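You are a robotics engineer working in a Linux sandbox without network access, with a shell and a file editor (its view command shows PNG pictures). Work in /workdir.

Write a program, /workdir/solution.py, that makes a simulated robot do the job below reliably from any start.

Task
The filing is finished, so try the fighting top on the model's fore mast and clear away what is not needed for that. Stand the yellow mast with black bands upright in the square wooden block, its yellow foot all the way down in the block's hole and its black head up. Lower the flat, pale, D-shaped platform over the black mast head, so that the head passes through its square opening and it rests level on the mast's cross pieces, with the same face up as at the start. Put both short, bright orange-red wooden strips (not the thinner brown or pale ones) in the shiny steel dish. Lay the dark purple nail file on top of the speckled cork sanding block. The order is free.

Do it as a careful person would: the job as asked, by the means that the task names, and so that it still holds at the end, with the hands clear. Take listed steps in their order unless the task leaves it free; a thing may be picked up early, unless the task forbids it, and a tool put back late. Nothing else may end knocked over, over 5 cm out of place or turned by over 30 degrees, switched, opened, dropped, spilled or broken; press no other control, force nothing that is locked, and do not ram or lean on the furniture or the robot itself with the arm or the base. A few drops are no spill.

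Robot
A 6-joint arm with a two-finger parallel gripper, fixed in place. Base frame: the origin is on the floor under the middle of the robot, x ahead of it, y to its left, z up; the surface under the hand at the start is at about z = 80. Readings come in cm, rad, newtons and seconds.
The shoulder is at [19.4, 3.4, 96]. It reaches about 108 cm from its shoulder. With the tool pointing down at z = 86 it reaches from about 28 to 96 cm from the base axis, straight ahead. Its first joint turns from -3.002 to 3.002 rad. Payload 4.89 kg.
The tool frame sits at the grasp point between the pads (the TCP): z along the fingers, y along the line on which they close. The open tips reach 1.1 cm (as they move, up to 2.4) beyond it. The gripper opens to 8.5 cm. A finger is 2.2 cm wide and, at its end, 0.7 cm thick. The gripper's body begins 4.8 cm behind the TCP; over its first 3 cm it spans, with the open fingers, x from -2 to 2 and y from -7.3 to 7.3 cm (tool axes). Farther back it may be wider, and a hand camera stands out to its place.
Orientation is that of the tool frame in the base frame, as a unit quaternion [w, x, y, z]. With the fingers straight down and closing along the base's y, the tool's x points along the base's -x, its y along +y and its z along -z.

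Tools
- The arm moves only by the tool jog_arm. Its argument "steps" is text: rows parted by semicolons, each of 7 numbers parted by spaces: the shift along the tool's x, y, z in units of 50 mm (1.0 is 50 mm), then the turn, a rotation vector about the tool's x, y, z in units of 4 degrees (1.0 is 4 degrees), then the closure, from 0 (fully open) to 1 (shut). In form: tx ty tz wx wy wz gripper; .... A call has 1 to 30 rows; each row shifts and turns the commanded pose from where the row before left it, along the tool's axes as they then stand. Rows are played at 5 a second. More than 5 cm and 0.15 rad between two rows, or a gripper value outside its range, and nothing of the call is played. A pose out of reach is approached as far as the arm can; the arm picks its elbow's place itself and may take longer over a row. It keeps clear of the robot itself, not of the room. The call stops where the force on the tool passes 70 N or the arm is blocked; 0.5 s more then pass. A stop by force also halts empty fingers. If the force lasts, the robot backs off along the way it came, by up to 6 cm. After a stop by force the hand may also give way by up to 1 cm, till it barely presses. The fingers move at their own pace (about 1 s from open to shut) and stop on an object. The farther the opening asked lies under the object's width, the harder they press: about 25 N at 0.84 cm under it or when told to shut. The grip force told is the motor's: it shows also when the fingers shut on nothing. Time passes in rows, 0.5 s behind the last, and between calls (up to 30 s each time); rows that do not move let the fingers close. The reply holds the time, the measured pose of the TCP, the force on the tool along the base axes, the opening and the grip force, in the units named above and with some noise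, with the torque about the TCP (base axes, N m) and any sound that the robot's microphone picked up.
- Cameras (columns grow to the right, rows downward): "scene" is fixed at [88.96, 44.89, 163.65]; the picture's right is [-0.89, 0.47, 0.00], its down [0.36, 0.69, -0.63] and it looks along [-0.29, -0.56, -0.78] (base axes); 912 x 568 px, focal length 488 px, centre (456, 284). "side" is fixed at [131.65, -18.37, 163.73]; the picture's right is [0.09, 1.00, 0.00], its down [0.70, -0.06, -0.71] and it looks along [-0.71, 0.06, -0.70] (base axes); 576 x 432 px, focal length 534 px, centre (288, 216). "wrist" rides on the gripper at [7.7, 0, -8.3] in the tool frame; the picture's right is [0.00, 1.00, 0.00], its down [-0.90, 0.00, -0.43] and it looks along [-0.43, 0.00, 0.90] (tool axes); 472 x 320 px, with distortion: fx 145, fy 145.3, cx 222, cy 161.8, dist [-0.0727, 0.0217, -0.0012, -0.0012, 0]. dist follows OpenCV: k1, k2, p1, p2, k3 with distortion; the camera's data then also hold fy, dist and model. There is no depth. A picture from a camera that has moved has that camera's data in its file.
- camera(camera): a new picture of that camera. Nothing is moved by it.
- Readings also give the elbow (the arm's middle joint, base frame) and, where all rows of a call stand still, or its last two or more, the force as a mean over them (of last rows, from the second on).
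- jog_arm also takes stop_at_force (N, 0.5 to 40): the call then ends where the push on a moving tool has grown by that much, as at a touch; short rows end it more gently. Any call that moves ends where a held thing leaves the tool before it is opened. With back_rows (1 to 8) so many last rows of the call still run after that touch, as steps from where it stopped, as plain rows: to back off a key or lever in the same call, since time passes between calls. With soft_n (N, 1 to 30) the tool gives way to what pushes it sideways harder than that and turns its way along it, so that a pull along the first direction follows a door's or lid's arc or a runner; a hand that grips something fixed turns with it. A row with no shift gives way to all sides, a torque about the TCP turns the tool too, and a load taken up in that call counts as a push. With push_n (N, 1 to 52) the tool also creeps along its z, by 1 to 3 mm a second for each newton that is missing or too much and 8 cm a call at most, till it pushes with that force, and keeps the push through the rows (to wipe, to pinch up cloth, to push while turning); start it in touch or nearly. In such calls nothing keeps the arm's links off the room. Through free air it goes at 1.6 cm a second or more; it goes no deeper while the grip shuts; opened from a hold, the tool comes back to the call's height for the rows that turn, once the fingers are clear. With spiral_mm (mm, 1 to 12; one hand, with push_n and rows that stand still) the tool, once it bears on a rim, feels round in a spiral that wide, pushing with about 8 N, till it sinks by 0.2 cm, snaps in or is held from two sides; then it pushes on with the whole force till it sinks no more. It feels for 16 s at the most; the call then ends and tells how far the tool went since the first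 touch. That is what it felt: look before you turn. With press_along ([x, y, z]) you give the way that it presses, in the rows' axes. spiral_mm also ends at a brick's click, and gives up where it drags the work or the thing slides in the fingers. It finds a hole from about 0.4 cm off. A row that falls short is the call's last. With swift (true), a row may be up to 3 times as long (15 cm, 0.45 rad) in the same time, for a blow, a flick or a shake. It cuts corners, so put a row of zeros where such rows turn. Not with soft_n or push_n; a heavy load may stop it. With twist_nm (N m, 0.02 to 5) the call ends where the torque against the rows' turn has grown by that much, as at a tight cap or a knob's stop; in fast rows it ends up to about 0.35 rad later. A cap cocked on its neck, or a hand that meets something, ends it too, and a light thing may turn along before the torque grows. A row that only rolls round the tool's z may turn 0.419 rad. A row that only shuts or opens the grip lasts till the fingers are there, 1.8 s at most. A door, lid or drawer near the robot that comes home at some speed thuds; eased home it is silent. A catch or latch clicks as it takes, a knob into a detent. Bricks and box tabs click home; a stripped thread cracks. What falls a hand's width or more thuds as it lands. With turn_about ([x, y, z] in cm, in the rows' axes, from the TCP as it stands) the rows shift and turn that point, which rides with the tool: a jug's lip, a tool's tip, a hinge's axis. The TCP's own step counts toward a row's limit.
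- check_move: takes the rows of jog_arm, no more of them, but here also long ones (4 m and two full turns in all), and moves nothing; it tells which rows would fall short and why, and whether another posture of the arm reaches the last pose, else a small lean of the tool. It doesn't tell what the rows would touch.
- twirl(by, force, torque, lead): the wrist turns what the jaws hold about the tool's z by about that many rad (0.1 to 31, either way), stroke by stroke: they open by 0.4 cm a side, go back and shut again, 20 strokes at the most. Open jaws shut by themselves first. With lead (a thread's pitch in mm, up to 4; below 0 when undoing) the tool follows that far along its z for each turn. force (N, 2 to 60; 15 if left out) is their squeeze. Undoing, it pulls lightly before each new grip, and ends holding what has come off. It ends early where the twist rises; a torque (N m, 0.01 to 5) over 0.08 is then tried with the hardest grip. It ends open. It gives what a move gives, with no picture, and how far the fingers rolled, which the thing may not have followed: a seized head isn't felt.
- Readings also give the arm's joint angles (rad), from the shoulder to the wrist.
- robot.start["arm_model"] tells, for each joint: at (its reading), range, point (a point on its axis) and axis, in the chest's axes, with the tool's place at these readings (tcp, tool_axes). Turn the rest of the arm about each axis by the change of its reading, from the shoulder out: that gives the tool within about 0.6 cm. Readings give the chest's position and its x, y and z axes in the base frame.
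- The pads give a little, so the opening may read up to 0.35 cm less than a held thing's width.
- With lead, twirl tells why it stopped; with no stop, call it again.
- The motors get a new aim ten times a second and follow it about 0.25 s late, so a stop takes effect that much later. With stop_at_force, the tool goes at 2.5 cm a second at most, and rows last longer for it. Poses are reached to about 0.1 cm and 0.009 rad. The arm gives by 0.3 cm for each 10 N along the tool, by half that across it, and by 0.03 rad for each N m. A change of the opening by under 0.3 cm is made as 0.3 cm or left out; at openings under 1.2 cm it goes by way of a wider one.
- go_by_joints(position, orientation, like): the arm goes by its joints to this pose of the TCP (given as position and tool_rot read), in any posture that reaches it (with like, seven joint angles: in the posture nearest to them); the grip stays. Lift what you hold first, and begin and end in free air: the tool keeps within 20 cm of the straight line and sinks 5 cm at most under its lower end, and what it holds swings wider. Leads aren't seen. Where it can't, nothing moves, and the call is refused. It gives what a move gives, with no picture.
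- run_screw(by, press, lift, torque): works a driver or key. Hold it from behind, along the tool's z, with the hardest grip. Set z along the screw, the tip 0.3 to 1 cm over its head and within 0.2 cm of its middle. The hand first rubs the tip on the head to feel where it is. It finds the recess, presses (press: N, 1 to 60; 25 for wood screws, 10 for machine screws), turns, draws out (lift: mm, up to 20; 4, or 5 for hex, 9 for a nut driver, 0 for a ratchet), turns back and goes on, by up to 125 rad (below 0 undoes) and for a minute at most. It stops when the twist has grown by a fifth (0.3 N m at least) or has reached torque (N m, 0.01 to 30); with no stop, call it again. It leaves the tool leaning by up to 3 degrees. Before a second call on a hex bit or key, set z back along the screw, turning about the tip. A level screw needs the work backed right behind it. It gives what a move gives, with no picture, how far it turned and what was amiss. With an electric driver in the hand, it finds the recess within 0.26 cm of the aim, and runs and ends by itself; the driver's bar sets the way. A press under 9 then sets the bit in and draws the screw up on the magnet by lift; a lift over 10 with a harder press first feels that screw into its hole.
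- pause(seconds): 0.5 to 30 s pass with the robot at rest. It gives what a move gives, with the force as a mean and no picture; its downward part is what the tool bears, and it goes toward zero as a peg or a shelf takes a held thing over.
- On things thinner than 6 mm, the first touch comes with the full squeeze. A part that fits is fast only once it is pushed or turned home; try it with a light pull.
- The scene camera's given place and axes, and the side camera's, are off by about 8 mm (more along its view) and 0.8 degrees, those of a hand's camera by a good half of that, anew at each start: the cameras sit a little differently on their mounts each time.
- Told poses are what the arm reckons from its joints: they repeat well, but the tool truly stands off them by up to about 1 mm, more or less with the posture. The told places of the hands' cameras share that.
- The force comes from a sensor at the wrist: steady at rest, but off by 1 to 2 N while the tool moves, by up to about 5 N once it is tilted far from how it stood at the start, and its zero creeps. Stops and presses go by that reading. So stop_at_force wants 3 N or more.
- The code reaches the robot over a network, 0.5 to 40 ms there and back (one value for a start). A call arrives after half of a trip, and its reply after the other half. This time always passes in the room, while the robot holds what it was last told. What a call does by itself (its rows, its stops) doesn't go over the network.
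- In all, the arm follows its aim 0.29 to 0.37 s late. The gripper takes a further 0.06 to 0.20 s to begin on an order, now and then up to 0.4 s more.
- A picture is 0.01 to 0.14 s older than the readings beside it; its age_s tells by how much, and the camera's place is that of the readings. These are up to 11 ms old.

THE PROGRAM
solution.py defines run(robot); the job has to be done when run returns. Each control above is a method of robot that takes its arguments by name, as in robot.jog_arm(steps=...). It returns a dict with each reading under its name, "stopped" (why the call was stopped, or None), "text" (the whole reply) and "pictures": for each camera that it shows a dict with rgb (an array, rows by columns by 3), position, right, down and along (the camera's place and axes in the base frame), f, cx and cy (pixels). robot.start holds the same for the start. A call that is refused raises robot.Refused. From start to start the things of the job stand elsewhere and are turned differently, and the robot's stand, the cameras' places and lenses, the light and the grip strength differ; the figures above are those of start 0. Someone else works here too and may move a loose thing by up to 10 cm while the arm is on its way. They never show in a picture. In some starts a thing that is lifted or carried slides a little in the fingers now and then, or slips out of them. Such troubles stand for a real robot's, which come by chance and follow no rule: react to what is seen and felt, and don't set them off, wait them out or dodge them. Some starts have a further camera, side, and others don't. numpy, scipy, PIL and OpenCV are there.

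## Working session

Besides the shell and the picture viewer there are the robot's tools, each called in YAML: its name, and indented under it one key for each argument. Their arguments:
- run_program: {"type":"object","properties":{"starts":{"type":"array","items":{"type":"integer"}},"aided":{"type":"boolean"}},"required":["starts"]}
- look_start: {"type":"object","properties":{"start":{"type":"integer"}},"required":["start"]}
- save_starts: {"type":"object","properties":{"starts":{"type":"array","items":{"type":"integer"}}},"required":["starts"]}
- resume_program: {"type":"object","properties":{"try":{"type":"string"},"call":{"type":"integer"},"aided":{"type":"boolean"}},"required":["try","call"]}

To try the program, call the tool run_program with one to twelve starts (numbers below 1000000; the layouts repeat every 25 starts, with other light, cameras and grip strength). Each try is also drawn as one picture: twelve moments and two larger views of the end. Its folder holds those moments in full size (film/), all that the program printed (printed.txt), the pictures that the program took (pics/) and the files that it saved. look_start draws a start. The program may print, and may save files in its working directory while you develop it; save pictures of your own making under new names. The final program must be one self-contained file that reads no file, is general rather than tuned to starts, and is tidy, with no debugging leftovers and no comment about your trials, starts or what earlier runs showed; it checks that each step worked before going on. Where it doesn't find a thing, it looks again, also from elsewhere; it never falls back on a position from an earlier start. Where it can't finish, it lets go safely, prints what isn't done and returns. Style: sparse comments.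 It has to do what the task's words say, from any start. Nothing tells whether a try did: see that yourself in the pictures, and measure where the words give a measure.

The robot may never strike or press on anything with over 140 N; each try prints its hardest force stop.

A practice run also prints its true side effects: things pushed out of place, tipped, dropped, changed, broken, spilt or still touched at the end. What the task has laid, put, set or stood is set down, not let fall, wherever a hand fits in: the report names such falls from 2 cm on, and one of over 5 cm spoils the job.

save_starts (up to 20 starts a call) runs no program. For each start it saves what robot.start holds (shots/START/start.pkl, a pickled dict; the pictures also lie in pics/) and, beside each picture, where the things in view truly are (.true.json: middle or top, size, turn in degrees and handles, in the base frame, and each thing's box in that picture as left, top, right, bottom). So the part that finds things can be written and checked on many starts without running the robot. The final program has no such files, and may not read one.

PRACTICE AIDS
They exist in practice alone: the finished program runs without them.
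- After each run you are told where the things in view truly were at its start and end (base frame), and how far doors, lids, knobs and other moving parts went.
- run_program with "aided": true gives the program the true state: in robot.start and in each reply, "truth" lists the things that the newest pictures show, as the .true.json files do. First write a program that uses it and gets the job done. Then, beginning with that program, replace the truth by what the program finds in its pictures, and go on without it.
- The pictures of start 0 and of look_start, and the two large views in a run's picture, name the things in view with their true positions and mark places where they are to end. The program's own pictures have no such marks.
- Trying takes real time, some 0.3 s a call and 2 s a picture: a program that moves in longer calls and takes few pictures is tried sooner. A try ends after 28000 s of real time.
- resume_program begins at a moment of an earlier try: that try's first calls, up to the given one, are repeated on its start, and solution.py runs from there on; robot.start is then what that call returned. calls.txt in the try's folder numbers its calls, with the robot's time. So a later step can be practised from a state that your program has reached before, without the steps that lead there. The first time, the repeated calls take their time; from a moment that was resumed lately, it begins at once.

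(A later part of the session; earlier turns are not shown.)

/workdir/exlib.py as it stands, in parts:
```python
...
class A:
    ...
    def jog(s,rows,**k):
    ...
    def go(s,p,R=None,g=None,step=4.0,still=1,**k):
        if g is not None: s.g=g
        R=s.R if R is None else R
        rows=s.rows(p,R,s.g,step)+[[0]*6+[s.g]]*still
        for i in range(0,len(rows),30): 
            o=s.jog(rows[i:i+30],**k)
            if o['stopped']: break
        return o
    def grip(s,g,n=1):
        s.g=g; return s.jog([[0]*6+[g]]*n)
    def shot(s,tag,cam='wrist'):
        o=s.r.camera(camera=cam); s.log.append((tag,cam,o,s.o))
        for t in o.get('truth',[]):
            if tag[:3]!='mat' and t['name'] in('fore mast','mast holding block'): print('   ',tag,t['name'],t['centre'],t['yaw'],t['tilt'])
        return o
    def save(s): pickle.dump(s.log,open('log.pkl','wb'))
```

```bash
cd /workdir; tail -n +8 runs/004_start0/printed.txt | cut -c1-230 | sed "s/{'stop_at_force'/{/"
```

```text
tool z [ 0.45546419  0.45546419 -0.7649214 ] [0.54088111 0.54088111 0.64412363]
jog 9 {} t 22.0 [66.33, -0.09, 92.69] err [-0.05  0.03 -0.01] [0.03 0.1  0.09] F [0.0, 0.0, -0.1] [-0.01, -0.09, 0.02] w 3.45 0.0 
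    pre fore mast [61.7, -4.8, 81.8] 45.0 85
jog 4 {} t 23.5 [66.38, -0.11, 83.69] err [ 0.    0.01 -0.01] [ 0.05 -0.05  0.21] F [0.3, 0.3, 0.7] [-0.07, 0.04, 0.03] w 3.45 0.1 
jog 5 {: 5} t 25.1 [66.38, -0.09, 82.69] err [ 0.    0.03 -0.01] [ 0.05 -0.05  0.21] F [0.2, 0.4, 0.1] [-0.06, 0.0, 0.03] w 3.45 0.1 
    at fore mast [61.7, -4.8, 81.8] 45.0 85
jog 2 {} t 26.5 [66.37, -0.09, 82.7] err [-0.01  0.03 -0.  ] [ 0.05 -0.05  0.21] F [0.2, 0.5, 0.4] [-0.08, 0.01, 0.03] w 1.08 25.0 
    grip fore mast [61.6, -4.8, 81.8] 45.0 85
foot in tool [4.76828541 0.05813032 6.85147403] [-0.70625398 -0.00368539 -0.70793551]
jog 5 {} t 28.1 [66.36, -0.08, 94.7] err [-0.02  0.04 -0.  ] [ 0.05 -0.05  0.21] F [0.4, 0.0, -0.3] [0.03, -0.03, 0.06] w 1.08 25.2 
    lift fore mast [61.6, -4.8, 93.8] 45.0 85
u up [-0.0017652   0.00344673  0.99998298]
jog 13 {} t 31.5 [59.99, -10.04, 100.04] err [-0.01 -0.04  0.04] [ 0.15 -0.02 -0.12] F [1.4, 0.4, 0.5] [0.05, 0.1, -0.06] w 1.08 25.1 
    up fore mast [57.8, -12.4, 106.4] 50.0 13
    up mast holding block [42.4, -28.3, 82.1] -135.0 0
    up fore mast [57.7, -12.4, 106.4] 50.0 13
    up mast holding block [42.4, -28.3, 82.1] -135.0 0
jog 8 {} t 33.7 [41.47, -29.29, 96.45] err [ 0.03 -0.03  0.03] [-0.05 -0.1  -0.04] F [1.3, 1.0, 0.6] [-0.06, 0.1, -0.07] w 1.08 25.0 
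    over fore mast [39.2, -31.6, 102.8] 50.0 13
    over mast holding block [42.4, -28.3, 82.1] -135.0 0
jog 2 {} t 34.8 [42.0, -28.74, 92.94] err [0.06 0.02 0.02] [-0.01 -0.2  -0.02] F [0.8, 0.7, 1.1] [0.01, 0.02, -0.06] w 1.08 24.6 
    behind fore mast [39.7, -31.1, 99.3] 51.0 13
    behind mast holding block [42.4, -28.3, 82.1] -135.0 0
SMALL MOVES
jog 3 {} t 36.0 [42.0, -28.75, 92.95] err [0.04 0.01 0.03] [-0.01 -0.2  -0.02] F [0.7, 0.8, 1.2] [0.01, 0.01, -0.04] w 1.08 24.7 
jog 3 {} t 37.2 [42.0, -28.75, 92.95] err [0.02 0.01 0.03] [-0.01 -0.2  -0.02] F [0.7, 0.6, 1.2] [0.02, 0.01, -0.05] w 1.08 24.6 
jog 3 {} t 38.4 [42.0, -28.75, 92.95] err [-0.    0.01  0.03] [-0.01 -0.2  -0.02] F [0.7, 0.8, 1.1] [0.0, 0.02, -0.04] w 1.08 24.9 
jog 3 {} t 39.6 [42.06, -28.8, 92.94] err [ 0.01 -0.04  0.02] [-0.01 -0.2  -0.02] F [0.7, 0.6, 1.1] [0.02, 0.03, -0.06] w 1.08 24.7 
jog 3 {} t 40.9 [42.06, -28.8, 92.94] err [-0.04 -0.04  0.02] [-0.01 -0.2  -0.02] F [0.7, 0.4, 1.1] [0.04, 0.03, -0.07] w 1.08 24.4 
jog 3 {} t 42.1 [42.21, -28.77, 92.94] err [ 0.01 -0.01  0.02] [-0.01 -0.2  -0.02] F [0.8, 0.8, 1.0] [0.0, 0.05, -0.03] w 1.08 24.8 
jog 3 {} t 43.3 [42.31, -28.81, 92.92] err [ 0.01 -0.05  0.  ] [-0.01 -0.2  -0.02] F [0.8, 0.9, 1.0] [-0.02, 0.03, -0.03] w 1.08 25.2 
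jog 3 {} t 44.5 [42.54, -28.81, 92.93] err [ 0.04 -0.05  0.01] [-0.01 -0.2  -0.02] F [1.0, 1.0, 0.9] [-0.02, 0.08, -0.03] w 1.08 24.7 
jog 3 {} t 45.7 [42.54, -28.81, 92.94] err [ 0.06 -0.05  0.02] [-0.01 -0.2  -0.02] F [0.8, 0.7, 0.8] [0.0, 0.07, -0.03] w 1.08 24.6 
jog 3 {} t 46.9 [42.47, -28.76, 92.94] err [ 0.04 -0.    0.02] [-0.01 -0.2  -0.02] F [1.3, 0.7, 1.1] [0.02, 0.07, -0.07] w 1.08 24.9 
jog 3 {} t 48.2 [42.33, -28.81, 92.94] err [-0.   -0.05  0.02] [-0.01 -0.2  -0.02] F [1.0, 1.0, 0.9] [-0.03, 0.07, -0.03] w 1.08 24.9 
jog 3 {} t 49.4 [42.23, -28.75, 92.93] err [0.1  0.01 0.01] [-0.01 -0.2  -0.02] F [1.2, 0.8, 0.7] [0.0, 0.09, -0.05] w 1.08 24.4 
jog 3 {} t 50.6 [42.03, -28.78, 92.92] err [ 0.1  -0.02  0.  ] [-0.01 -0.2  -0.02] F [1.4, 0.7, 0.8] [-0.01, 0.1, -0.07] w 1.08 25.1 
jog 2 {} t 51.6 [42.03, -28.78, 92.92] err [ 0.09 -0.02  0.  ] [-0.01 -0.2  -0.02] F [1.3, 0.7, 0.6] [-0.01, 0.11, -0.07] w 1.08 24.4 
jog 11 {: 3} t 53.7 [41.99, -28.76, 92.37] err [ 0.05 -0.    0.  ] [-0.01 -0.2  -0.02] F [1.3, 0.6, 1.3] [0.0, 0.06, -0.05] w 1.08 24.8 stopped in row 8: the force on the tool changed by as much a
    touch fore mast [39.7, -31.0, 98.7] 51.0 13
    touch mast holding block [42.4, -28.3, 82.1] -135.0 0
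foot z [ 40.97691833 -29.80204644  84.15008231]
jog 2 {} t 54.8 [42.02, -28.76, 92.88] err [ 0.08 -0.   -0.04] [-0.01 -0.2  -0.02] F [0.9, 0.6, 0.3] [-0.03, 0.09, -0.06] w 1.08 25.0 
OFF (0, 0)
jog 3 {} t 56.0 [43.46, -27.32, 92.9] err [ 0.02 -0.06 -0.02] [-0.01 -0.2  -0.02] F [0.5, 0.6, 0.9] [0.01, -0.01, -0.03] w 1.08 25.0 
jog 12 {: 3} t 58.1 [43.47, -27.3, 92.36] err [ 0.03 -0.04  0.  ] [-0.05 -0.1  -0.04] F [0.7, 0.7, 1.8] [0.03, -0.03, -0.03] w 1.08 24.9 stopped in row 8: the force on the tool changed by as much a
  foot [ 0.04 -0.05 -0.06]
    try fore mast [41.2, -29.6, 98.7] 51.0 13
    try mast holding block [42.4, -28.3, 82.1] -135.0 0
jog 2 {} t 59.1 [43.46, -27.31, 92.89] err [ 0.02 -0.05 -0.03] [-0.01 -0.2  -0.02] F [1.0, 1.0, 0.4] [-0.08, 0.07, -0.04] w 1.08 25.1 
OFF (0.05, 0)
jog 3 {} t 60.3 [43.49, -27.21, 92.89] err [ 0.01  0.01 -0.03] [-0.01 -0.2  -0.02] F [1.2, 0.7, 0.2] [-0.06, 0.12, -0.08] w 1.08 25.0 
jog 12 {: 3} t 62.4 [43.51, -27.23, 92.39] err [ 0.03 -0.01  0.  ] [-0.05 -0.1  -0.04] F [1.4, 1.0, 1.5] [-0.01, 0.08, -0.05] w 1.08 25.4 stopped in row 8: the force on the tool changed by as much a
  foot [ 0.08  0.02 -0.03]
    try fore mast [41.2, -29.5, 98.7] 51.0 13
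    try mast holding block [42.4, -28.3, 82.1] -135.0 0
jog 2 {} t 63.4 [43.49, -27.22, 92.87] err [ 0.01  0.   -0.05] [-0.01 -0.2  -0.02] F [0.8, 0.7, 0.5] [-0.02, 0.07, -0.06] w 1.08 25.2 
OFF (-0.05, 0)
jog 3 {} t 64.6 [43.45, -27.32, 92.9] err [ 0.04 -0.03 -0.02] [-0.01 -0.2  -0.02] F [1.4, 0.7, 0.6] [-0.03, 0.09, -0.09] w 1.08 24.6 
jog 12 {: 3} t 66.8 [43.45, -27.32, 92.37] err [ 0.04 -0.03  0.  ] [-0.09 -0.12 -0.14] F [0.6, 0.5, 1.4] [0.0, 0.02, -0.04] w 1.08 24.7 stopped in row 8: the force on the tool changed by as much a
  foot [ 0.02 -0.07 -0.05]
    try fore mast [41.1, -29.6, 98.7] 51.0 13
    try mast holding block [42.4, -28.3, 82.1] -135.0 0
jog 2 {} t 67.8 [43.46, -27.31, 92.88] err [ 0.05 -0.02 -0.04] [-0.01 -0.2  -0.02] F [0.9, 0.7, 0.4] [-0.02, 0.06, -0.08] w 1.08 24.7 
OFF (0, 0.05)
jog 3 {} t 69.0 [43.48, -27.23, 92.88] err [ 0.07 -0.01 -0.04] [-0.01 -0.2  -0.02] F [0.9, 0.8, 0.6] [-0.03, 0.06, -0.06] w 1.08 24.4 
jog 12 {: 3} t 71.1 [43.52, -27.24, 92.35] err [ 0.11 -0.02  0.  ] [-0.05 -0.1  -0.04] F [0.7, 0.5, 1.6] [0.04, 0.0, -0.02] w 1.08 25.0 stopped in row 8: the force on the tool changed by as much a
  foot [ 0.09  0.01 -0.07]
    try fore mast [41.2, -29.5, 98.7] 51.0 13
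    try mast holding block [42.4, -28.3, 82.1] -135.0 0
jog 2 {} t 72.1 [43.49, -27.23, 92.88] err [ 0.08 -0.01 -0.04] [-0.05 -0.1  -0.04] F [0.8, 0.6, 0.4] [-0.02, 0.06, -0.05] w 1.08 24.6 
OFF (0, -0.05)
jog 3 {} t 73.3 [43.6, -27.28, 92.98] err [0.12 0.01 0.06] [-0.05 -0.1  -0.04] F [1.2, 0.6, 0.3] [-0.06, 0.12, -0.07] w 1.08 25.0 
jog 12 {: 3} t 75.5 [43.58, -27.27, 92.36] err [0.1  0.02 0.  ] [-0.05 -0.1  -0.04] F [0.9, 0.5, 1.5] [-0.01, 0.03, -0.02] w 1.08 24.7 stopped in row 8: the force on the tool changed by as much a
  foot [ 0.15 -0.02 -0.06]
    try fore mast [41.2, -29.6, 98.7] 51.0 13
    try mast holding block [42.4, -28.3, 82.1] -135.0 0
jog 2 {} t 76.5 [43.6, -27.28, 92.87] err [ 0.12  0.01 -0.05] [-0.01 -0.2  -0.02] F [1.0, 0.8, 0.5] [-0.04, 0.07, -0.05] w 1.08 25.2 
OFF (0.1, 0)
jog 3 {} t 77.7 [43.54, -27.18, 92.96] err [0.03 0.01 0.04] [-0.01 -0.2  -0.02] F [1.0, 0.5, 0.5] [-0.01, 0.1, -0.06] w 1.08 24.9 
jog 12 {: 3} t 79.8 [43.57, -27.17, 92.34] err [0.06 0.02 0.  ] [-0.05 -0.1  -0.04] F [0.9, 0.4, 1.4] [0.01, 0.03, -0.06] w 1.08 25.3 stopped in row 8: the force on the tool changed by as much a
  foot [ 0.14  0.08 -0.08]
    try fore mast [41.2, -29.5, 98.7] 51.0 13
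    try mast holding block [42.4, -28.3, 82.1] -135.0 0
jog 2 {} t 80.8 [43.54, -27.18, 92.98] err [0.03 0.01 0.06] [-0.01 -0.2  -0.02] F [0.8, 0.9, 0.5] [-0.06, 0.08, -0.03] w 1.08 24.7 
OFF (-0.1, 0)
jog 3 {} t 82.1 [43.44, -27.36, 92.97] err [ 0.07 -0.03  0.05] [-0.01 -0.2  -0.02] F [1.2, 1.2, 0.9] [-0.07, 0.08, -0.04] w 1.08 25.5 
jog 12 {: 3} t 84.2 [43.44, -27.36, 92.35] err [ 0.07 -0.03  0.  ] [-0.05 -0.1  -0.04] F [1.1, 0.6, 1.2] [-0.02, 0.08, -0.05] w 1.08 24.8 stopped in row 8: the force on the tool changed by as much a
  foot [ 0.01 -0.11 -0.07]
    try fore mast [41.1, -29.7, 98.7] 51.0 13
    try mast holding block [42.4, -28.3, 82.1] -135.0 0
jog 2 {} t 85.2 [43.45, -27.34, 92.97] err [ 0.08 -0.01  0.05] [-0.01 -0.2  -0.02] F [1.3, 0.7, 0.3] [-0.07, 0.13, -0.09] w 1.08 25.1 
OFF (0, 0.1)
jog 3 {} t 86.4 [43.42, -27.23, 92.98] err [ 0.05 -0.04  0.06] [-0.01 -0.2  -0.02] F [1.1, 0.4, 0.6] [-0.01, 0.09, -0.09] w 1.08 24.7 
jog 12 {: 3} t 88.5 [43.42, -27.23, 92.36] err [ 0.05 -0.04  0.  ] [-0.05 -0.1  -0.04] F [1.1, 0.5, 2.0] [0.01, 0.03, -0.05] w 1.08 24.5 stopped in row 8: the force on the tool changed by as much a
  foot [-0.01  0.02 -0.06]
    try fore mast [41.1, -29.5, 98.7] 51.0 13
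    try mast holding block [42.4, -28.3, 82.1] -135.0 0
jog 2 {} t 89.5 [43.39, -27.23, 92.88] err [ 0.02 -0.04 -0.04] [-0.01 -0.2  -0.02] F [0.9, 0.8, 0.6] [-0.04, 0.06, -0.05] w 1.08 24.6 
OFF (0, -0.1)
jog 3 {} t 90.8 [43.57, -27.32, 92.97] err [0.06 0.01 0.05] [-0.01 -0.2  -0.02] F [0.5, 1.0, 0.5] [-0.07, 0.02, 0.0] w 1.08 25.4 
jog 12 {: 3} t 92.8 [43.57, -27.31, 92.36] err [0.06 0.02 0.  ] [-0.05 -0.1  -0.04] F [1.1, 0.7, 1.6] [-0.05, 0.06, -0.02] w 1.08 25.1 stopped in row 8: the force on the tool changed by as much a
  foot [ 0.14 -0.06 -0.06]
    try fore mast [41.2, -29.6, 98.7] 51.0 13
    try mast holding block [42.4, -28.3, 82.1] -135.0 0
jog 2 {} t 93.9 [43.58, -27.3, 92.91] err [ 0.07  0.03 -0.01] [-0.01 -0.2  -0.02] F [1.2, 0.7, 0.1] [-0.06, 0.12, -0.07] w 1.08 24.8 
jog 3 {} t 95.1 [43.68, -27.15, 92.68] err [ 0.04  0.01 -0.04] [-0.01 -0.2  -0.02] F [0.6, 0.7, 1.0] [0.0, -0.01, -0.01] w 1.08 24.9 
jog 10 {'push_n': 8, 'spiral_mm': 5, 'press_along': [np.float64(0.7071067811865476), np.float64(0.0), np.float64(0.7071067811865475)]} t 112.5 [44.27, -27.03, 92.01] err [0. 0. 0.] [ 0.45  0.4  -0.61] F [-1.6, 3.5, 6.9] [0.16, 0.2
time_s: 112.5
position: [44.27, -27.03, 92.01]
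tool_rot: [0.14, 0.855, 0.351, -0.356]
contact_force: [-1.6, 3.5, 6.9]
mean force: [-0.28, 0.57, 8.54]
ft_torque: [0.16, 0.24, -0.01]
grip_width: 1.13
grasp_force: 25.1
joint angles: [-0.548, 0.274, 0.0, 1.998, 2.021, 2.325, 1.915]
elbow: [16.2, -5.41, 136.9]
joints allow a turn about the tool's z of: [1.047, -4.887]
the tool went since the first touch: [0.55, 0.14, -0.36]
chest position: [-0.01, 0.03, 96.01]
chest axes: [[1.0, 0.0, 0.0001], [0.0, 1.0, -0.0001], [-0.0001, 0.0001, 1.0]]
  foot [ 0.76  0.3  -0.41]
    spiral fore mast [41.8, -29.8, 98.5] 53.0 16
    spiral mast holding block [42.7, -27.9, 82.1] -135.0 0
jog 17 {: 8} t 113.7 [44.21, -27.15, 91.94] err [-0.06 -0.12  0.  ] [ 0.3   0.11 -0.59] F [1.5, 0.8, 0.4] [-0.06, 0.13, -0.1] w 1.08 24.2 stopped in row 4: the force on the tool changed by as much a
  foot [ 0.74  0.16 -0.48]
    in fore mast [41.4, -30.0, 98.5] 51.0 18
    in mast holding block [42.7, -27.9, 82.1] -135.0 0
jog 1 {} t 115.0 [44.32, -27.11, 91.94] err [ 0.05 -0.08  0.  ] [ 0.24  0.08 -0.46] F [0.8, 0.8, 1.3] [-0.01, 0.02, -0.05] w 3.4 0.1 
jog 3 {} t 116.2 [48.35, -23.11, 92.96] err [ 0.08 -0.08  0.02] [ 0.01  0.17 -0.92] F [0.8, 0.6, 0.6] [-0.04, 0.06, -0.04] w 3.4 0.1 
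    free fore mast [38.0, -40.9, 84.0] -26.0 95
    free mast holding block [42.7, -27.9, 82.1] -135.0 0
jog 5 {} t 117.8 [58.48, -13.28, 93.97] err [ 0.21 -0.25  0.03] [ 0.01  0.17 -0.92] F [0.4, 0.8, 0.8] [-0.04, 0.01, 0.0] w 3.4 0.1 
    free fore mast [38.0, -40.9, 84.0] -26.0 95
    free mast holding block [42.7, -27.9, 82.1] -135.0 0
jog 15 {} t 121.5 [58.22, -12.27, 122.0] err [ 0.22 -0.27 -0.  ] [-0.3  -0.12 -0.65] F [0.0, 0.1, -0.2] [0.01, 0.0, -0.01] w 3.4 0.1 
jog 7 {} t 123.5 [42.37, -28.36, 121.99] err [-0.03 -0.06 -0.01] [-0.3  -0.12 -0.65] F [0.5, 0.1, 0.0] [0.0, 0.07, -0.03] w 3.4 0.0 
    top fore mast [38.0, -40.9, 84.0] -26.0 95
    top mast holding block [42.7, -27.9, 82.1] -135.0 0
jog 4 {} t 125.5 [42.37, -28.39, 113.96] err [-0.03 -0.09 -0.04] [-0.11  0.04 -0.65] F [0.4, 0.0, 0.7] [0.01, 0.05, 0.02] w 8.51 0.1 
    top2 fore mast [38.0, -40.9, 84.0] -26.0 95
    top2 mast holding block [42.7, -27.9, 82.1] -135.0 0
jog 3 {} t 126.8 [39.4, -25.27, 113.96] err [ 0.    0.03 -0.04] [-0.    0.   -0.65] F [0.2, 0.1, 0.2] [0.0, 0.0, 0.0] w 8.51 0.1 
    top3 fore mast [38.0, -40.9, 84.0] -26.0 95
    top3 mast holding block [42.7, -27.9, 82.1] -135.0 0
jog 4 {} t 128.2 [47.38, -33.43, 113.93] err [-0.02 -0.13 -0.07] [ 0.04  0.11 -0.65] F [-0.3, 0.2, -0.1] [-0.02, -0.04, 0.01] w 8.51 0.0 
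    top4 fore mast [38.0, -40.9, 84.0] -26.0 95
    top4 mast holding block [42.7, -27.9, 82.1] -135.0 0
```

```bash
cd /workdir; python3 - <<'E'
import pickle,numpy as np,cv2
from PIL import Image
L=pickle.load(open('runs/004_start0/log.pkl','rb'))
print([(i,l[0],l[1]) for i,l in enumerate(L)])
sc=[l for l in L if l[1]=='scene'][0][2]['pictures']['scene']['rgb']
w=[cv2.resize(L[i][2]['pictures']['wrist']['rgb'],None,fx=1.93,fy=1.93,interpolation=cv2.INTER_CUBIC)[:568,:910] for i in (4,6,8,11,12)]
Image.fromarray(np.vstack([np.hstack([sc[:,:910],w[0]]),np.hstack(w[1:3]),np.hstack(w[3:5])])).save('v/a.png')
E
ls runs/004_start0/film
```

```text
[(0, 'mat1', 'wrist'), (1, 'mat2', 'wrist'), (2, 'mat3', 'wrist'), (3, 'mat4', 'wrist'), (4, 'pre', 'wrist'), (5, 'at', 'wrist'), (6, 'grip', 'wrist'), (7, 'lift', 'wrist'), (8, 'up', 'wrist'), (9, 'up', 'scene'), (10, 'over', 'wrist'), (11, 'behind', 'wrist'), (12, 'touch', 'wrist'), (13, 'try', 'wrist'), (14, 'try', 'wrist'), (15, 'try', 'wrist'), (16, 'try', 'wrist'), (17, 'try', 'wrist'), (18, 'try', 'wrist'), (19, 'try', 'wrist'), (20, 'try', 'wrist'), (21, 'try', 'wrist'), (22, 'spiral', 'wrist'), (23, 'in', 'wrist'), (24, 'free', 'wrist'), (25, 'free', 'scene'), (26, 'top', 'wrist'), (27, 'top2', 'wrist'), (28, 'top3', 'wrist'), (29, 'top4', 'wrist')]
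00_0s.png
01_13s.png
02_25s.png
03_31s.png
04_43s.png
05_55s.png
06_60s.png
07_72s.png
08_84s.png
09_95s.png
10_118s.png
11_128s.png
```

View /workdir/v/a.png

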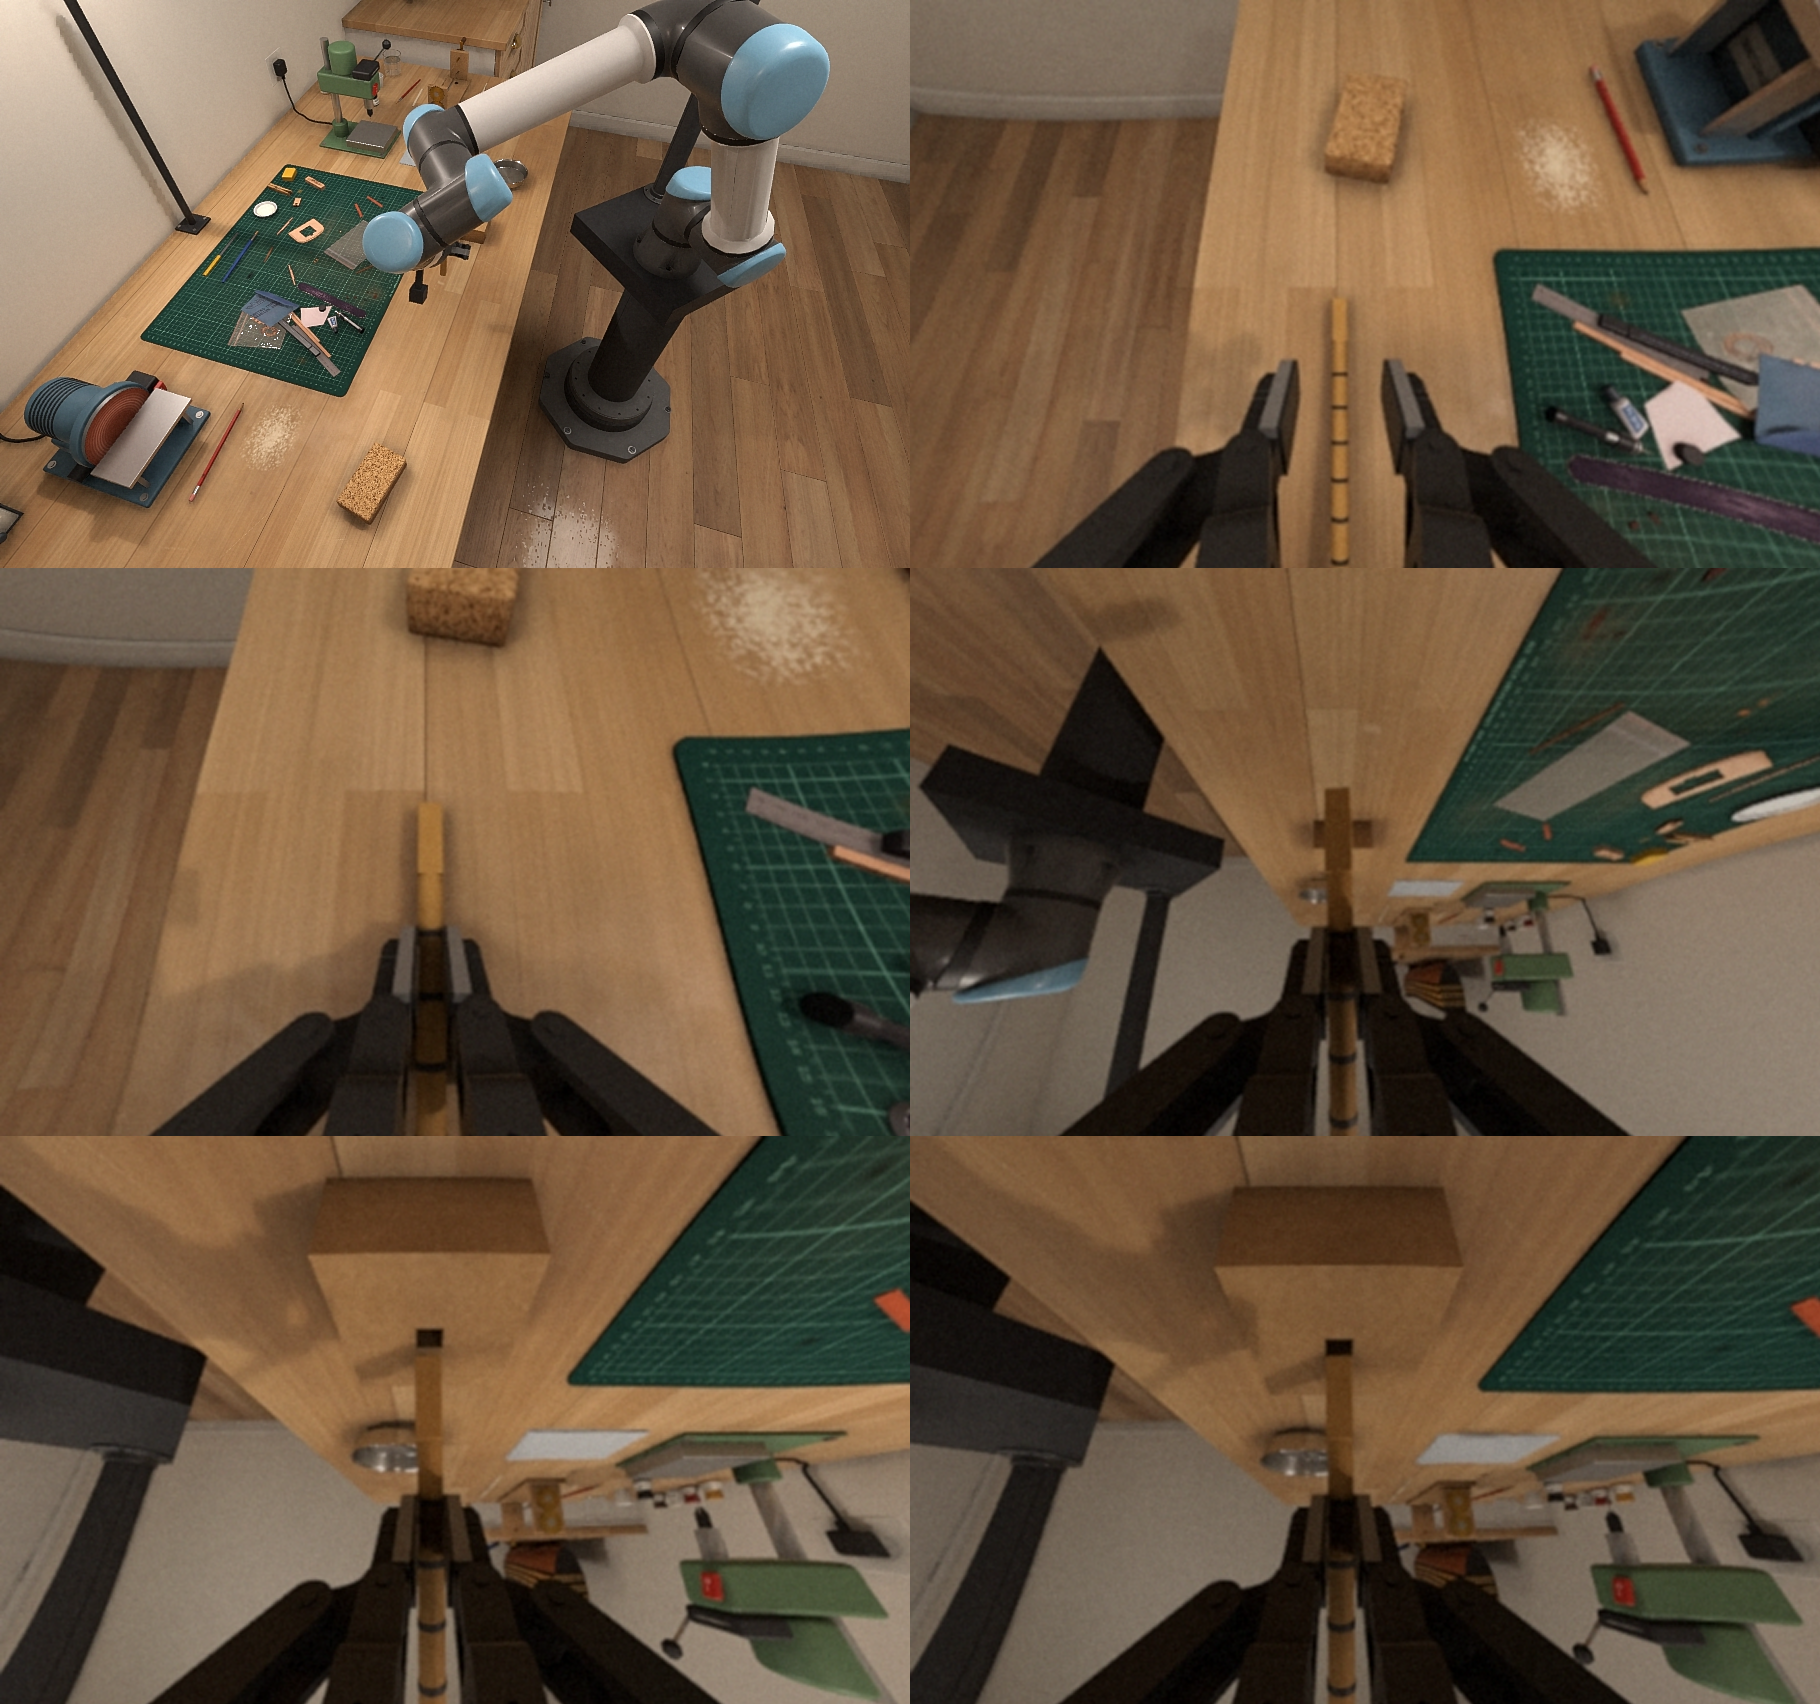

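View /workdir/runs/004_start0/film.png

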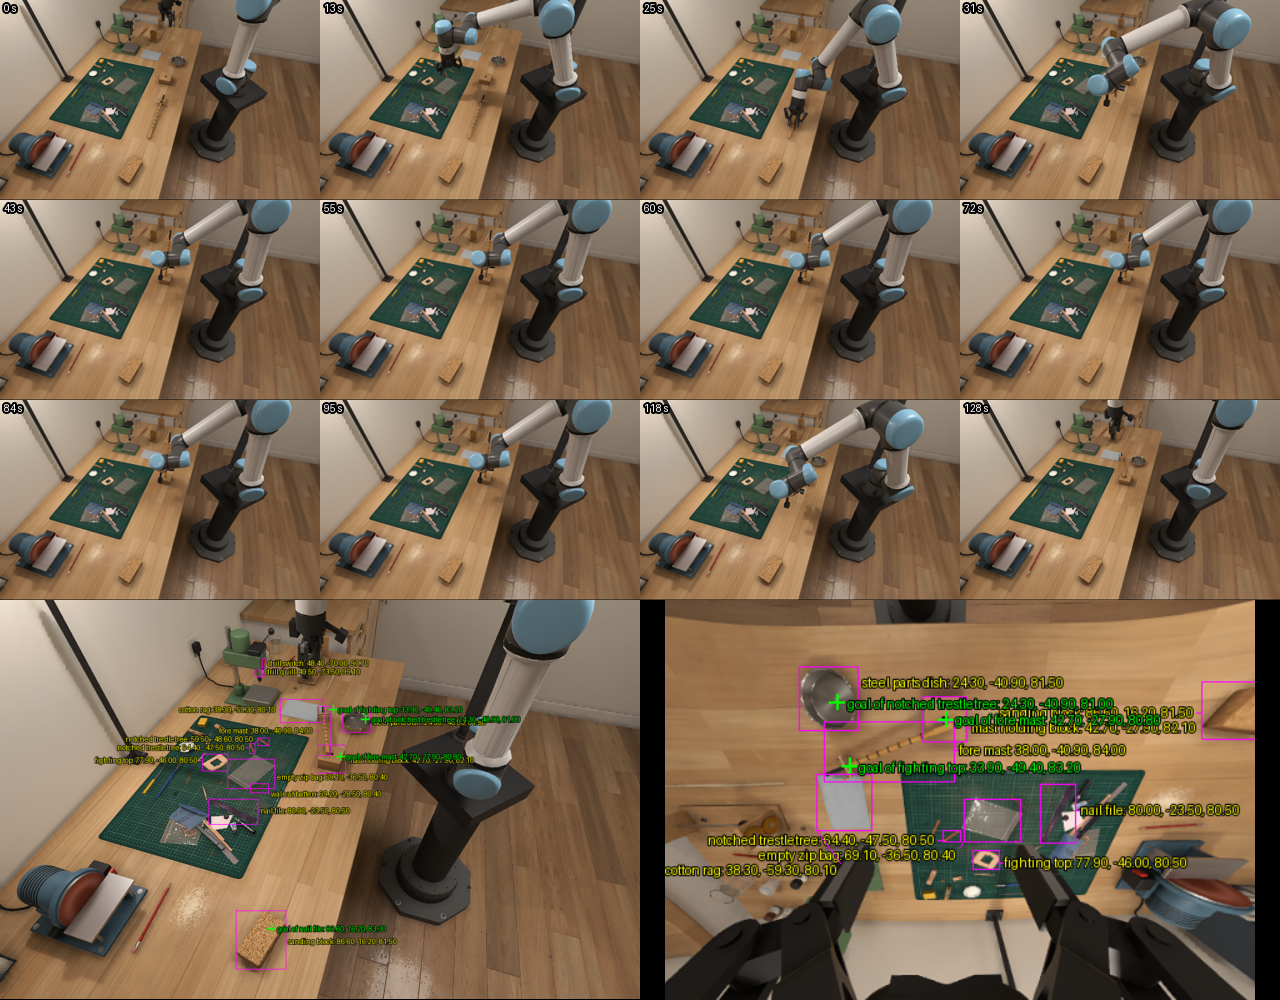

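```bash
cd /workdir; cat > kin0.py <<'E'
import numpy as np,pickle
from scipy.spatial.transform import Rotation as Rot
D=np.radians
def rot(v): return Rot.from_rotvec(v).as_matrix()
def down(yaw, pitch=0.0):
    x=np.array([np.cos(yaw),np.sin(yaw),0]); z=np.array([0,0,-1.]); R=np.c_[x,np.cross(z,x),z]
    return R@rot([0,pitch,0])
class Kin:
    def __init__(s,st):
        m=st['arm_model']; u=[i for i,a in enumerate(m['axis']) if np.linalg.norm(a)>0.5]; s.u=u
        o=np.array(st['chest position']); s.q0=np.array(m['at'])[u]; s.rng=np.array(m['range'])[u]
        s.pt=np.array(m['point'])[u]+o; s.ax=np.array(m['axis'])[u]; s.tcp=np.array(m['tcp'])+o; s.R=Rot.from_matrix(np.array(m['tool_axes']).T).as_matrix()
    def fk(s,q):
        R=np.eye(3);t=np.zeros(3);P=[];A=[]
        for p,a,r in zip(s.pt,s.ax,rot(s.ax*(q-s.q0)[:,None])):
            P.append(R@p+t);A.append(R@a); t=t+R@(p-r@p); R=R@r
        return R@s.tcp+t,R@s.R,np.array(P),np.array(A)
    def ik(s,p,R,q):
        q=q.copy()
        for _ in range(60):
            a,B,P,A=s.fk(q); e=np.r_[p-a,30*Rot.from_matrix(R@B.T).as_rotvec()]
            if np.linalg.norm(e)<0.01: return q
            J=np.r_[np.cross(A,a-P).T,30*A.T]; d=np.linalg.solve(J.T@J+np.eye(6),J.T@e); q+=d*min(1,0.4/np.abs(d).max())
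        return None
    def caps(s,q):
        p,R,P,A=s.fk(q); e=P[2]+A[1]*((P[1]-P[2])@A[1])
        return dict(upper=(P[1],e,5.5),elbow=(e,P[2],6.0),fore=(P[2],P[3],4.0),w1=(P[3]-A[3]*1.5,P[4],4.2),w2=(P[4]-A[4]*1.5,P[4]+A[4]*10,4.2),w3=(P[4]+A[4]*10-A[5]*1.5,p-R[:,2]*10,4.2))
def segd(X,a,b):
    t=np.clip((X-a)@(b-a)/((b-a)@(b-a)),0,1); return np.linalg.norm(X-a-t[:,None]*(b-a),axis=1).min()
if __name__=='__main__':
    st=pickle.load(open('shots/0/start.pkl','rb')); K=Kin(st)
    def rep(tag,G,R,a=D(45),L=7.4,q=None):
        Gt=np.array([-0.32,0,1.63]); ut=np.array([-np.cos(a),0,-np.sin(a)]); nt=np.array([np.sin(a),0,-np.cos(a)]); p=G-R@Gt
        yaw=np.arctan2(R[1,0],R[0,0]); q=np.array([-0.5,0.2,1.8,2.0,1.57,-0.5+np.pi-(yaw%(2*np.pi))]); q=K.ik(p,R,q)
        if q is None: print(tag,'no ik'); return
        X=np.array([Gt+ut*(s-L) for s in np.linspace(0,29.5,30)]+[Gt+ut*(24.1-L)+nt*i*2.2+[0,j*3.2,0] for i in(-1,1) for j in(-1,0,1)])@R.T+p
        print(tag,np.round(q,2),{k:round(segd(X,*c[:2])-c[2]-0.5,1) for k,c in K.caps(q).items()})
    rep('run4',np.array([59,-11,99.]),down(D(45),-D(45)))
    for b in ((42.4,-28.3),(35.4,-28.3),(49.5,-28.3),(42.4,-35.4),(42.4,-21.2)):
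        for y in (45,135,225,315): rep(f'{b} {y}',np.array([*b,88.2]),down(D(y),-D(45)))
    for r in range(0,181,30):
        rep(f'roll {r}',np.array([55,-15,92.]),down(D(45),D(42))@rot([0,0,-D(r)]))
    print('standing mast vs platform pick')
    for b,t in (((42.4,-28.3),(77.9,-46)),((42.4,-28.3),(80.9,-45.4)),((42.4,-28.3),(76.2,-27.1)),((49.5,-28.3),(83.3,-27.1)),((35.4,-28.3),(69.1,-27.1)),((42.4,-21.2),(76.2,-20)),((42.4,-35.4),(76.2,-34.2)),((46,-24.7),(83.2,-38.9)),((38.9,-24.7),(74.8,-43.3)),((46,-24.7),(79.8,-23.5))):
        q=K.ik(np.array([*t,82.2]),down(np.pi),np.array([-0.5,0.6,1.2,1.8,1.57,-0.5]))
        X=np.array([[*b,z] for z in np.linspace(84,110.3,30)]+[[b[0]+i*2.8,b[1]+j*2.8,105] for i in(-1,1) for j in(-1,1)])
        print(b,t,{k:round(segd(X,*c[:2])-c[2]-0.5,1) for k,c in K.caps(q).items()})
E
python3 kin0.py | sed 's/np.float64//g'
```

```text
run4 [-0.17  0.46  1.43  1.36  2.19  2.35] {'upper': (33.5), 'elbow': (30.0), 'fore': (-1.6), 'w1': (-0.2), 'w2': (8.8), 'w3': (2.3)}
(42.4, -28.3) 45 [-0.56  0.31  2.06  2.15  2.33  1.88] {'upper': (35.5), 'elbow': (36.0), 'fore': (0.7), 'w1': (1.4), 'w2': (10.9), 'w3': (3.8)}
(42.4, -28.3) 135 [-1.08  0.21  2.72  3.69  1.36 -0.21] {'upper': (31.2), 'elbow': (36.9), 'fore': (23.8), 'w1': (19.2), 'w2': (18.0), 'w3': (3.8)}
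(42.4, -28.3) 225 [-1.34  0.19  2.13  1.84  0.93 -2.29] {'upper': (27.4), 'elbow': (35.3), 'fore': (21.2), 'w1': (9.1), 'w2': (9.1), 'w3': (2.6)}
(42.4, -28.3) 315 [-0.91  0.54  1.54  1.3   1.66 -3.23] {'upper': (25.2), 'elbow': (25.4), 'fore': (8.8), 'w1': (7.0), 'w2': (5.6), 'w3': (0.5)}
(35.4, -28.3) 45 [-0.65  0.19  2.26  2.31  2.35  1.77] {'upper': (32.8), 'elbow': (36.3), 'fore': (1.5), 'w1': (2.2), 'w2': (11.5), 'w3': (3.8)}
(35.4, -28.3) 135 [-1.39  0.07  2.89  3.64  1.15 -0.46] {'upper': (25.0), 'elbow': (36.0), 'fore': (25.9), 'w1': (18.5), 'w2': (17.4), 'w3': (3.8)}
(35.4, -28.3) 225 [-1.5   0.12  2.19  1.73  1.01 -2.46] {'upper': (22.4), 'elbow': (33.4), 'fore': (19.9), 'w1': (8.5), 'w2': (8.5), 'w3': (1.8)}
(35.4, -28.3) 315 [-1.    0.43  1.72  1.37  1.72 -3.29] {'upper': (23.8), 'elbow': (26.2), 'fore': (7.6), 'w1': (6.6), 'w2': (5.8), 'w3': (0.6)}
(49.5, -28.3) 45 [-0.49  0.43  1.85  2.    2.31  1.97] {'upper': (37.8), 'elbow': (35.6), 'fore': (0.4), 'w1': (1.0), 'w2': (10.4), 'w3': (3.8)}
(49.5, -28.3) 135 [-0.87  0.3   2.54  3.62  1.51 -0.06] {'upper': (36.7), 'elbow': (39.0), 'fore': (22.1), 'w1': (19.4), 'w2': (18.1), 'w3': (3.8)}
(49.5, -28.3) 225 [-1.2   0.28  2.05  1.94  0.87 -2.13] {'upper': (32.4), 'elbow': (37.1), 'fore': (22.3), 'w1': (9.8), 'w2': (9.7), 'w3': (3.5)}
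(49.5, -28.3) 315 [-0.82  0.66  1.34  1.21  1.6  -3.17] {'upper': (25.0), 'elbow': (24.5), 'fore': (9.6), 'w1': (7.1), 'w2': (5.5), 'w3': (0.5)}
(42.4, -35.4) 45 [-0.67  0.37  2.    2.26  2.35  1.73] {'upper': (38.2), 'elbow': (37.1), 'fore': (1.8), 'w1': (2.5), 'w2': (11.7), 'w3': (3.8)}
(42.4, -35.4) 135 [-1.19  0.26  2.59  3.6   1.29 -0.3 ] {'upper': (34.4), 'elbow': (38.4), 'fore': (24.6), 'w1': (19.0), 'w2': (17.8), 'w3': (3.8)}
(42.4, -35.4) 225 [-1.37  0.32  1.95  1.76  0.94 -2.33] {'upper': (30.5), 'elbow': (34.9), 'fore': (20.9), 'w1': (8.9), 'w2': (8.9), 'w3': (2.4)}
(42.4, -35.4) 315 [-0.97  0.64  1.37  1.24  1.7  -3.27] {'upper': (25.6), 'elbow': (24.9), 'fore': (7.4), 'w1': (6.7), 'w2': (5.7), 'w3': (0.6)}
(42.4, -21.2) 45 [-0.43  0.26  2.09  2.02  2.3   2.05] {'upper': (32.9), 'elbow': (34.7), 'fore': (0.4), 'w1': (0.9), 'w2': (10.1), 'w3': (3.8)}
(42.4, -21.2) 135 [-0.91  0.17  2.81  3.76  1.48 -0.09] {'upper': (28.8), 'elbow': (35.6), 'fore': (22.4), 'w1': (19.3), 'w2': (18.1), 'w3': (3.8)}
(42.4, -21.2) 225 [-1.3   0.06  2.3   1.9   0.91 -2.25] {'upper': (24.2), 'elbow': (35.8), 'fore': (21.5), 'w1': (9.3), 'w2': (9.2), 'w3': (2.9)}
(42.4, -21.2) 315 [-0.83  0.45  1.68  1.35  1.6  -3.17] {'upper': (24.0), 'elbow': (25.8), 'fore': (10.2), 'w1': (7.1), 'w2': (5.5), 'w3': (0.5)}
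roll 0 [-0.93  0.1   2.18  2.15  0.85  1.38] {'upper': (34.5), 'elbow': (50.0), 'fore': (18.2), 'w1': (14.1), 'w2': (13.5), 'w3': (3.8)}
roll 30 [-0.93  0.1   2.19  2.15  0.85  0.85] {'upper': (38.4), 'elbow': (53.9), 'fore': (21.0), 'w1': (16.9), 'w2': (16.0), 'w3': (3.8)}
roll 60 [-0.93  0.09  2.19  2.15  0.85  0.33] {'upper': (36.3), 'elbow': (55.2), 'fore': (23.9), 'w1': (18.9), 'w2': (17.7), 'w3': (3.8)}
roll 90 [-0.94  0.09  2.19  2.15  0.85 -0.2 ] {'upper': (35.2), 'elbow': (53.9), 'fore': (26.3), 'w1': (19.2), 'w2': (18.0), 'w3': (3.8)}
roll 120 [-0.94  0.1   2.19  2.15  0.85 -0.73] {'upper': (35.6), 'elbow': (49.9), 'fore': (27.6), 'w1': (17.5), 'w2': (16.5), 'w3': (3.8)}
roll 150 [-0.94  0.1   2.19  2.16  0.85 -1.25] {'upper': (37.3), 'elbow': (45.1), 'fore': (26.6), 'w1': (14.9), 'w2': (14.1), 'w3': (3.8)}
roll 180 [-0.94  0.1   2.19  2.16  0.85 -1.78] {'upper': (33.5), 'elbow': (40.7), 'fore': (24.3), 'w1': (11.8), 'w2': (11.4), 'w3': (3.8)}
standing mast vs platform pick
(42.4, -28.3) (77.9, -46) {'upper': (9.9), 'elbow': (5.3), 'fore': (0.3), 'w1': (19.7), 'w2': (13.2), 'w3': (13.4)}
(42.4, -28.3) (80.9, -45.4) {'upper': (9.0), 'elbow': (2.5), 'fore': (-1.7), 'w1': (21.9), 'w2': (15.8), 'w3': (15.9)}
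(42.4, -28.3) (76.2, -27.1) {'upper': (23.3), 'elbow': (16.5), 'fore': (3.7), 'w1': (12.0), 'w2': (11.8), 'w3': (12.0)}
(49.5, -28.3) (83.3, -27.1) {'upper': (20.7), 'elbow': (14.4), 'fore': (1.3), 'w1': (12.2), 'w2': (11.0), 'w3': (11.2)}
(35.4, -28.3) (69.1, -27.1) {'upper': (24.6), 'elbow': (18.8), 'fore': (5.7), 'w1': (11.7), 'w2': (12.7), 'w3': (12.9)}
(42.4, -21.2) (76.2, -20) {'upper': (21.0), 'elbow': (15.5), 'fore': (3.5), 'w1': (12.5), 'w2': (10.4), 'w3': (10.6)}
(42.4, -35.4) (76.2, -34.2) {'upper': (25.2), 'elbow': (17.8), 'fore': (4.5), 'w1': (11.7), 'w2': (13.3), 'w3': (13.5)}
(46, -24.7) (83.2, -38.9) {'upper': (9.3), 'elbow': (4.6), 'fore': (-0.3), 'w1': (19.9), 'w2': (13.5), 'w3': (13.7)}
(38.9, -24.7) (74.8, -43.3) {'upper': (10.8), 'elbow': (6.7), 'fore': (3.6), 'w1': (20.6), 'w2': (13.7), 'w3': (13.9)}
(46, -24.7) (79.8, -23.5) {'upper': (21.1), 'elbow': (14.8), 'fore': (2.3), 'w1': (12.3), 'w2': (10.7), 'w3': (10.9)}
```

```bash
cd /workdir; cat exlib.py > solution.py; cat >> solution.py <<'E'
def run(robot):
    a=A(robot); T={}
    for t in robot.start['truth']: T.setdefault(t['name'],t)
    a.go([60,-35,104],down(D(180),0.44)); a.shot('mat1')
    a.go([62,-35,96],down(D(180),0.0)); a.shot('mat2')
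    a.go([66,-40,96],down(D(100),0.0)); a.shot('mat3')
    a.go([66,-40,96],down(D(180),0.0))
    a.go([66,-30,96],down(D(260),0.0)); a.shot('mat4')
    a.go([66,-30,96],down(D(180),0.0))
    a.go([60,-20,96],down(D(90),0.0))
    m=np.array([61.66,-4.83,81.8]); tl=D(4.9)
    u=np.array([-.7071*np.cos(tl),-.7071*np.cos(tl),np.sin(tl)]); F=m-14.75*u
    L=7.4; G=F+L*u; R=down(D(45),(D(45)-tl))
    corner=np.array([-1.1,0,2.41]); p=np.array([G[0],G[1],80.15])-R@corner
    a.go(p+[0,0,10],R,g=0.6); a.shot('pre'); a.go(p+[0,0,1]); a.go(p,step=0.3,stop_at_force=5); a.shot('at'); a.grip(1.0,2); a.shot('grip')
    Ft=a.mR.T@(F-a.mp); ut=a.mR.T@u; print('foot in tool',Ft,ut)
    Ft[1]=0
    a.go(p+[0,0,12]); a.shot('lift')
    b=np.array([42.42,-28.31,84.2])
    R2=down(D(225),-D(45)); print('u up',R2@ut); assert (R2@ut)[2]>0.99
    a.go([55,-15,98],R@Rot.from_rotvec([0,0,-D(90)]).as_matrix())
    a.go(np.array([48,-22,99]),R2); a.shot('up'); a.shot('up','scene'); a.shot('up','side')
    def foot(d,**k): return a.go(b+d-R2@Ft,R2,**k)
    def off(): 
        e=a.mp+a.mR@Ft-b; return np.array([.7071*(e[0]+e[1]),.7071*(e[1]-e[0]),e[2]])
    foot([2,2,4]); a.shot('over'); foot([1.5,1.5,0.5]); a.shot('behind')
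    foot([1.5,1.5,-0.5],step=0.1,stop_at_force=3); a.shot('touch'); print('foot z',off())
    foot([1.5,1.5,0.5])
    for o_ in ((0,0),(.05,0),(-.05,0),(0,.05),(0,-.05),(.1,0),(-.1,0),(0,.1),(0,-.1),(.05,.05),(-.05,-.05),(.05,-.05),(-.05,.05)):
        d=np.array([.7071*(o_[0]-o_[1]),.7071*(o_[0]+o_[1]),0])
        foot(d+[0,0,0.6],still=2); foot(d+[0,0,0.3],still=2); e=off(); a.shot('mat_hover'); foot(d+[0,0,-0.5],step=0.1,stop_at_force=3); print('OFF',o_,'hover',np.round(e,3),'end',np.round(off(),3)); a.shot('try'); foot(d+[0,0,0.5])
    d=np.array([0.2,0.1,0]); foot(d+[0,0,0.3],still=2)
    o=a.jog([[0]*6+[1.0]]*10,push_n=6,spiral_mm=4,press_along=[float(v) for v in R2.T@[0,0,-1]]); print(o['text']); print('OFF spiral',np.round(off(),2)); a.shot('spiral')
    o=a.go(a.p-[0,0,off()[2]+3.6],step=0.2,stop_at_force=8);  print('OFF in',np.round(off(),2)); a.shot('in')
    if off()[2]>-2.5: a.save(); return
    a.grip(0.6); a.go(a.p+[-4,-4,1]); a.shot('free'); a.go(a.p+[-6,-6,4]); a.shot('free'); a.shot('free','scene')
    a.go([30,-40,120]); a.go([30,-40,122],down(D(225))); a.go([b[0],b[1],122]); a.shot('top'); a.go([b[0],b[1],114],g=0); a.shot('top2')
    a.go([b[0]-3,b[1]-3,114]); a.shot('top3'); a.go([b[0]+5,b[1]+5,114]); a.shot('top4'); a.go([b[0]+5,b[1]-5,114],down(D(135))); a.shot('top5');a.go([b[0],b[1],114]); a.shot('top6')
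    a.save()
E
```

```text
(no output)
```

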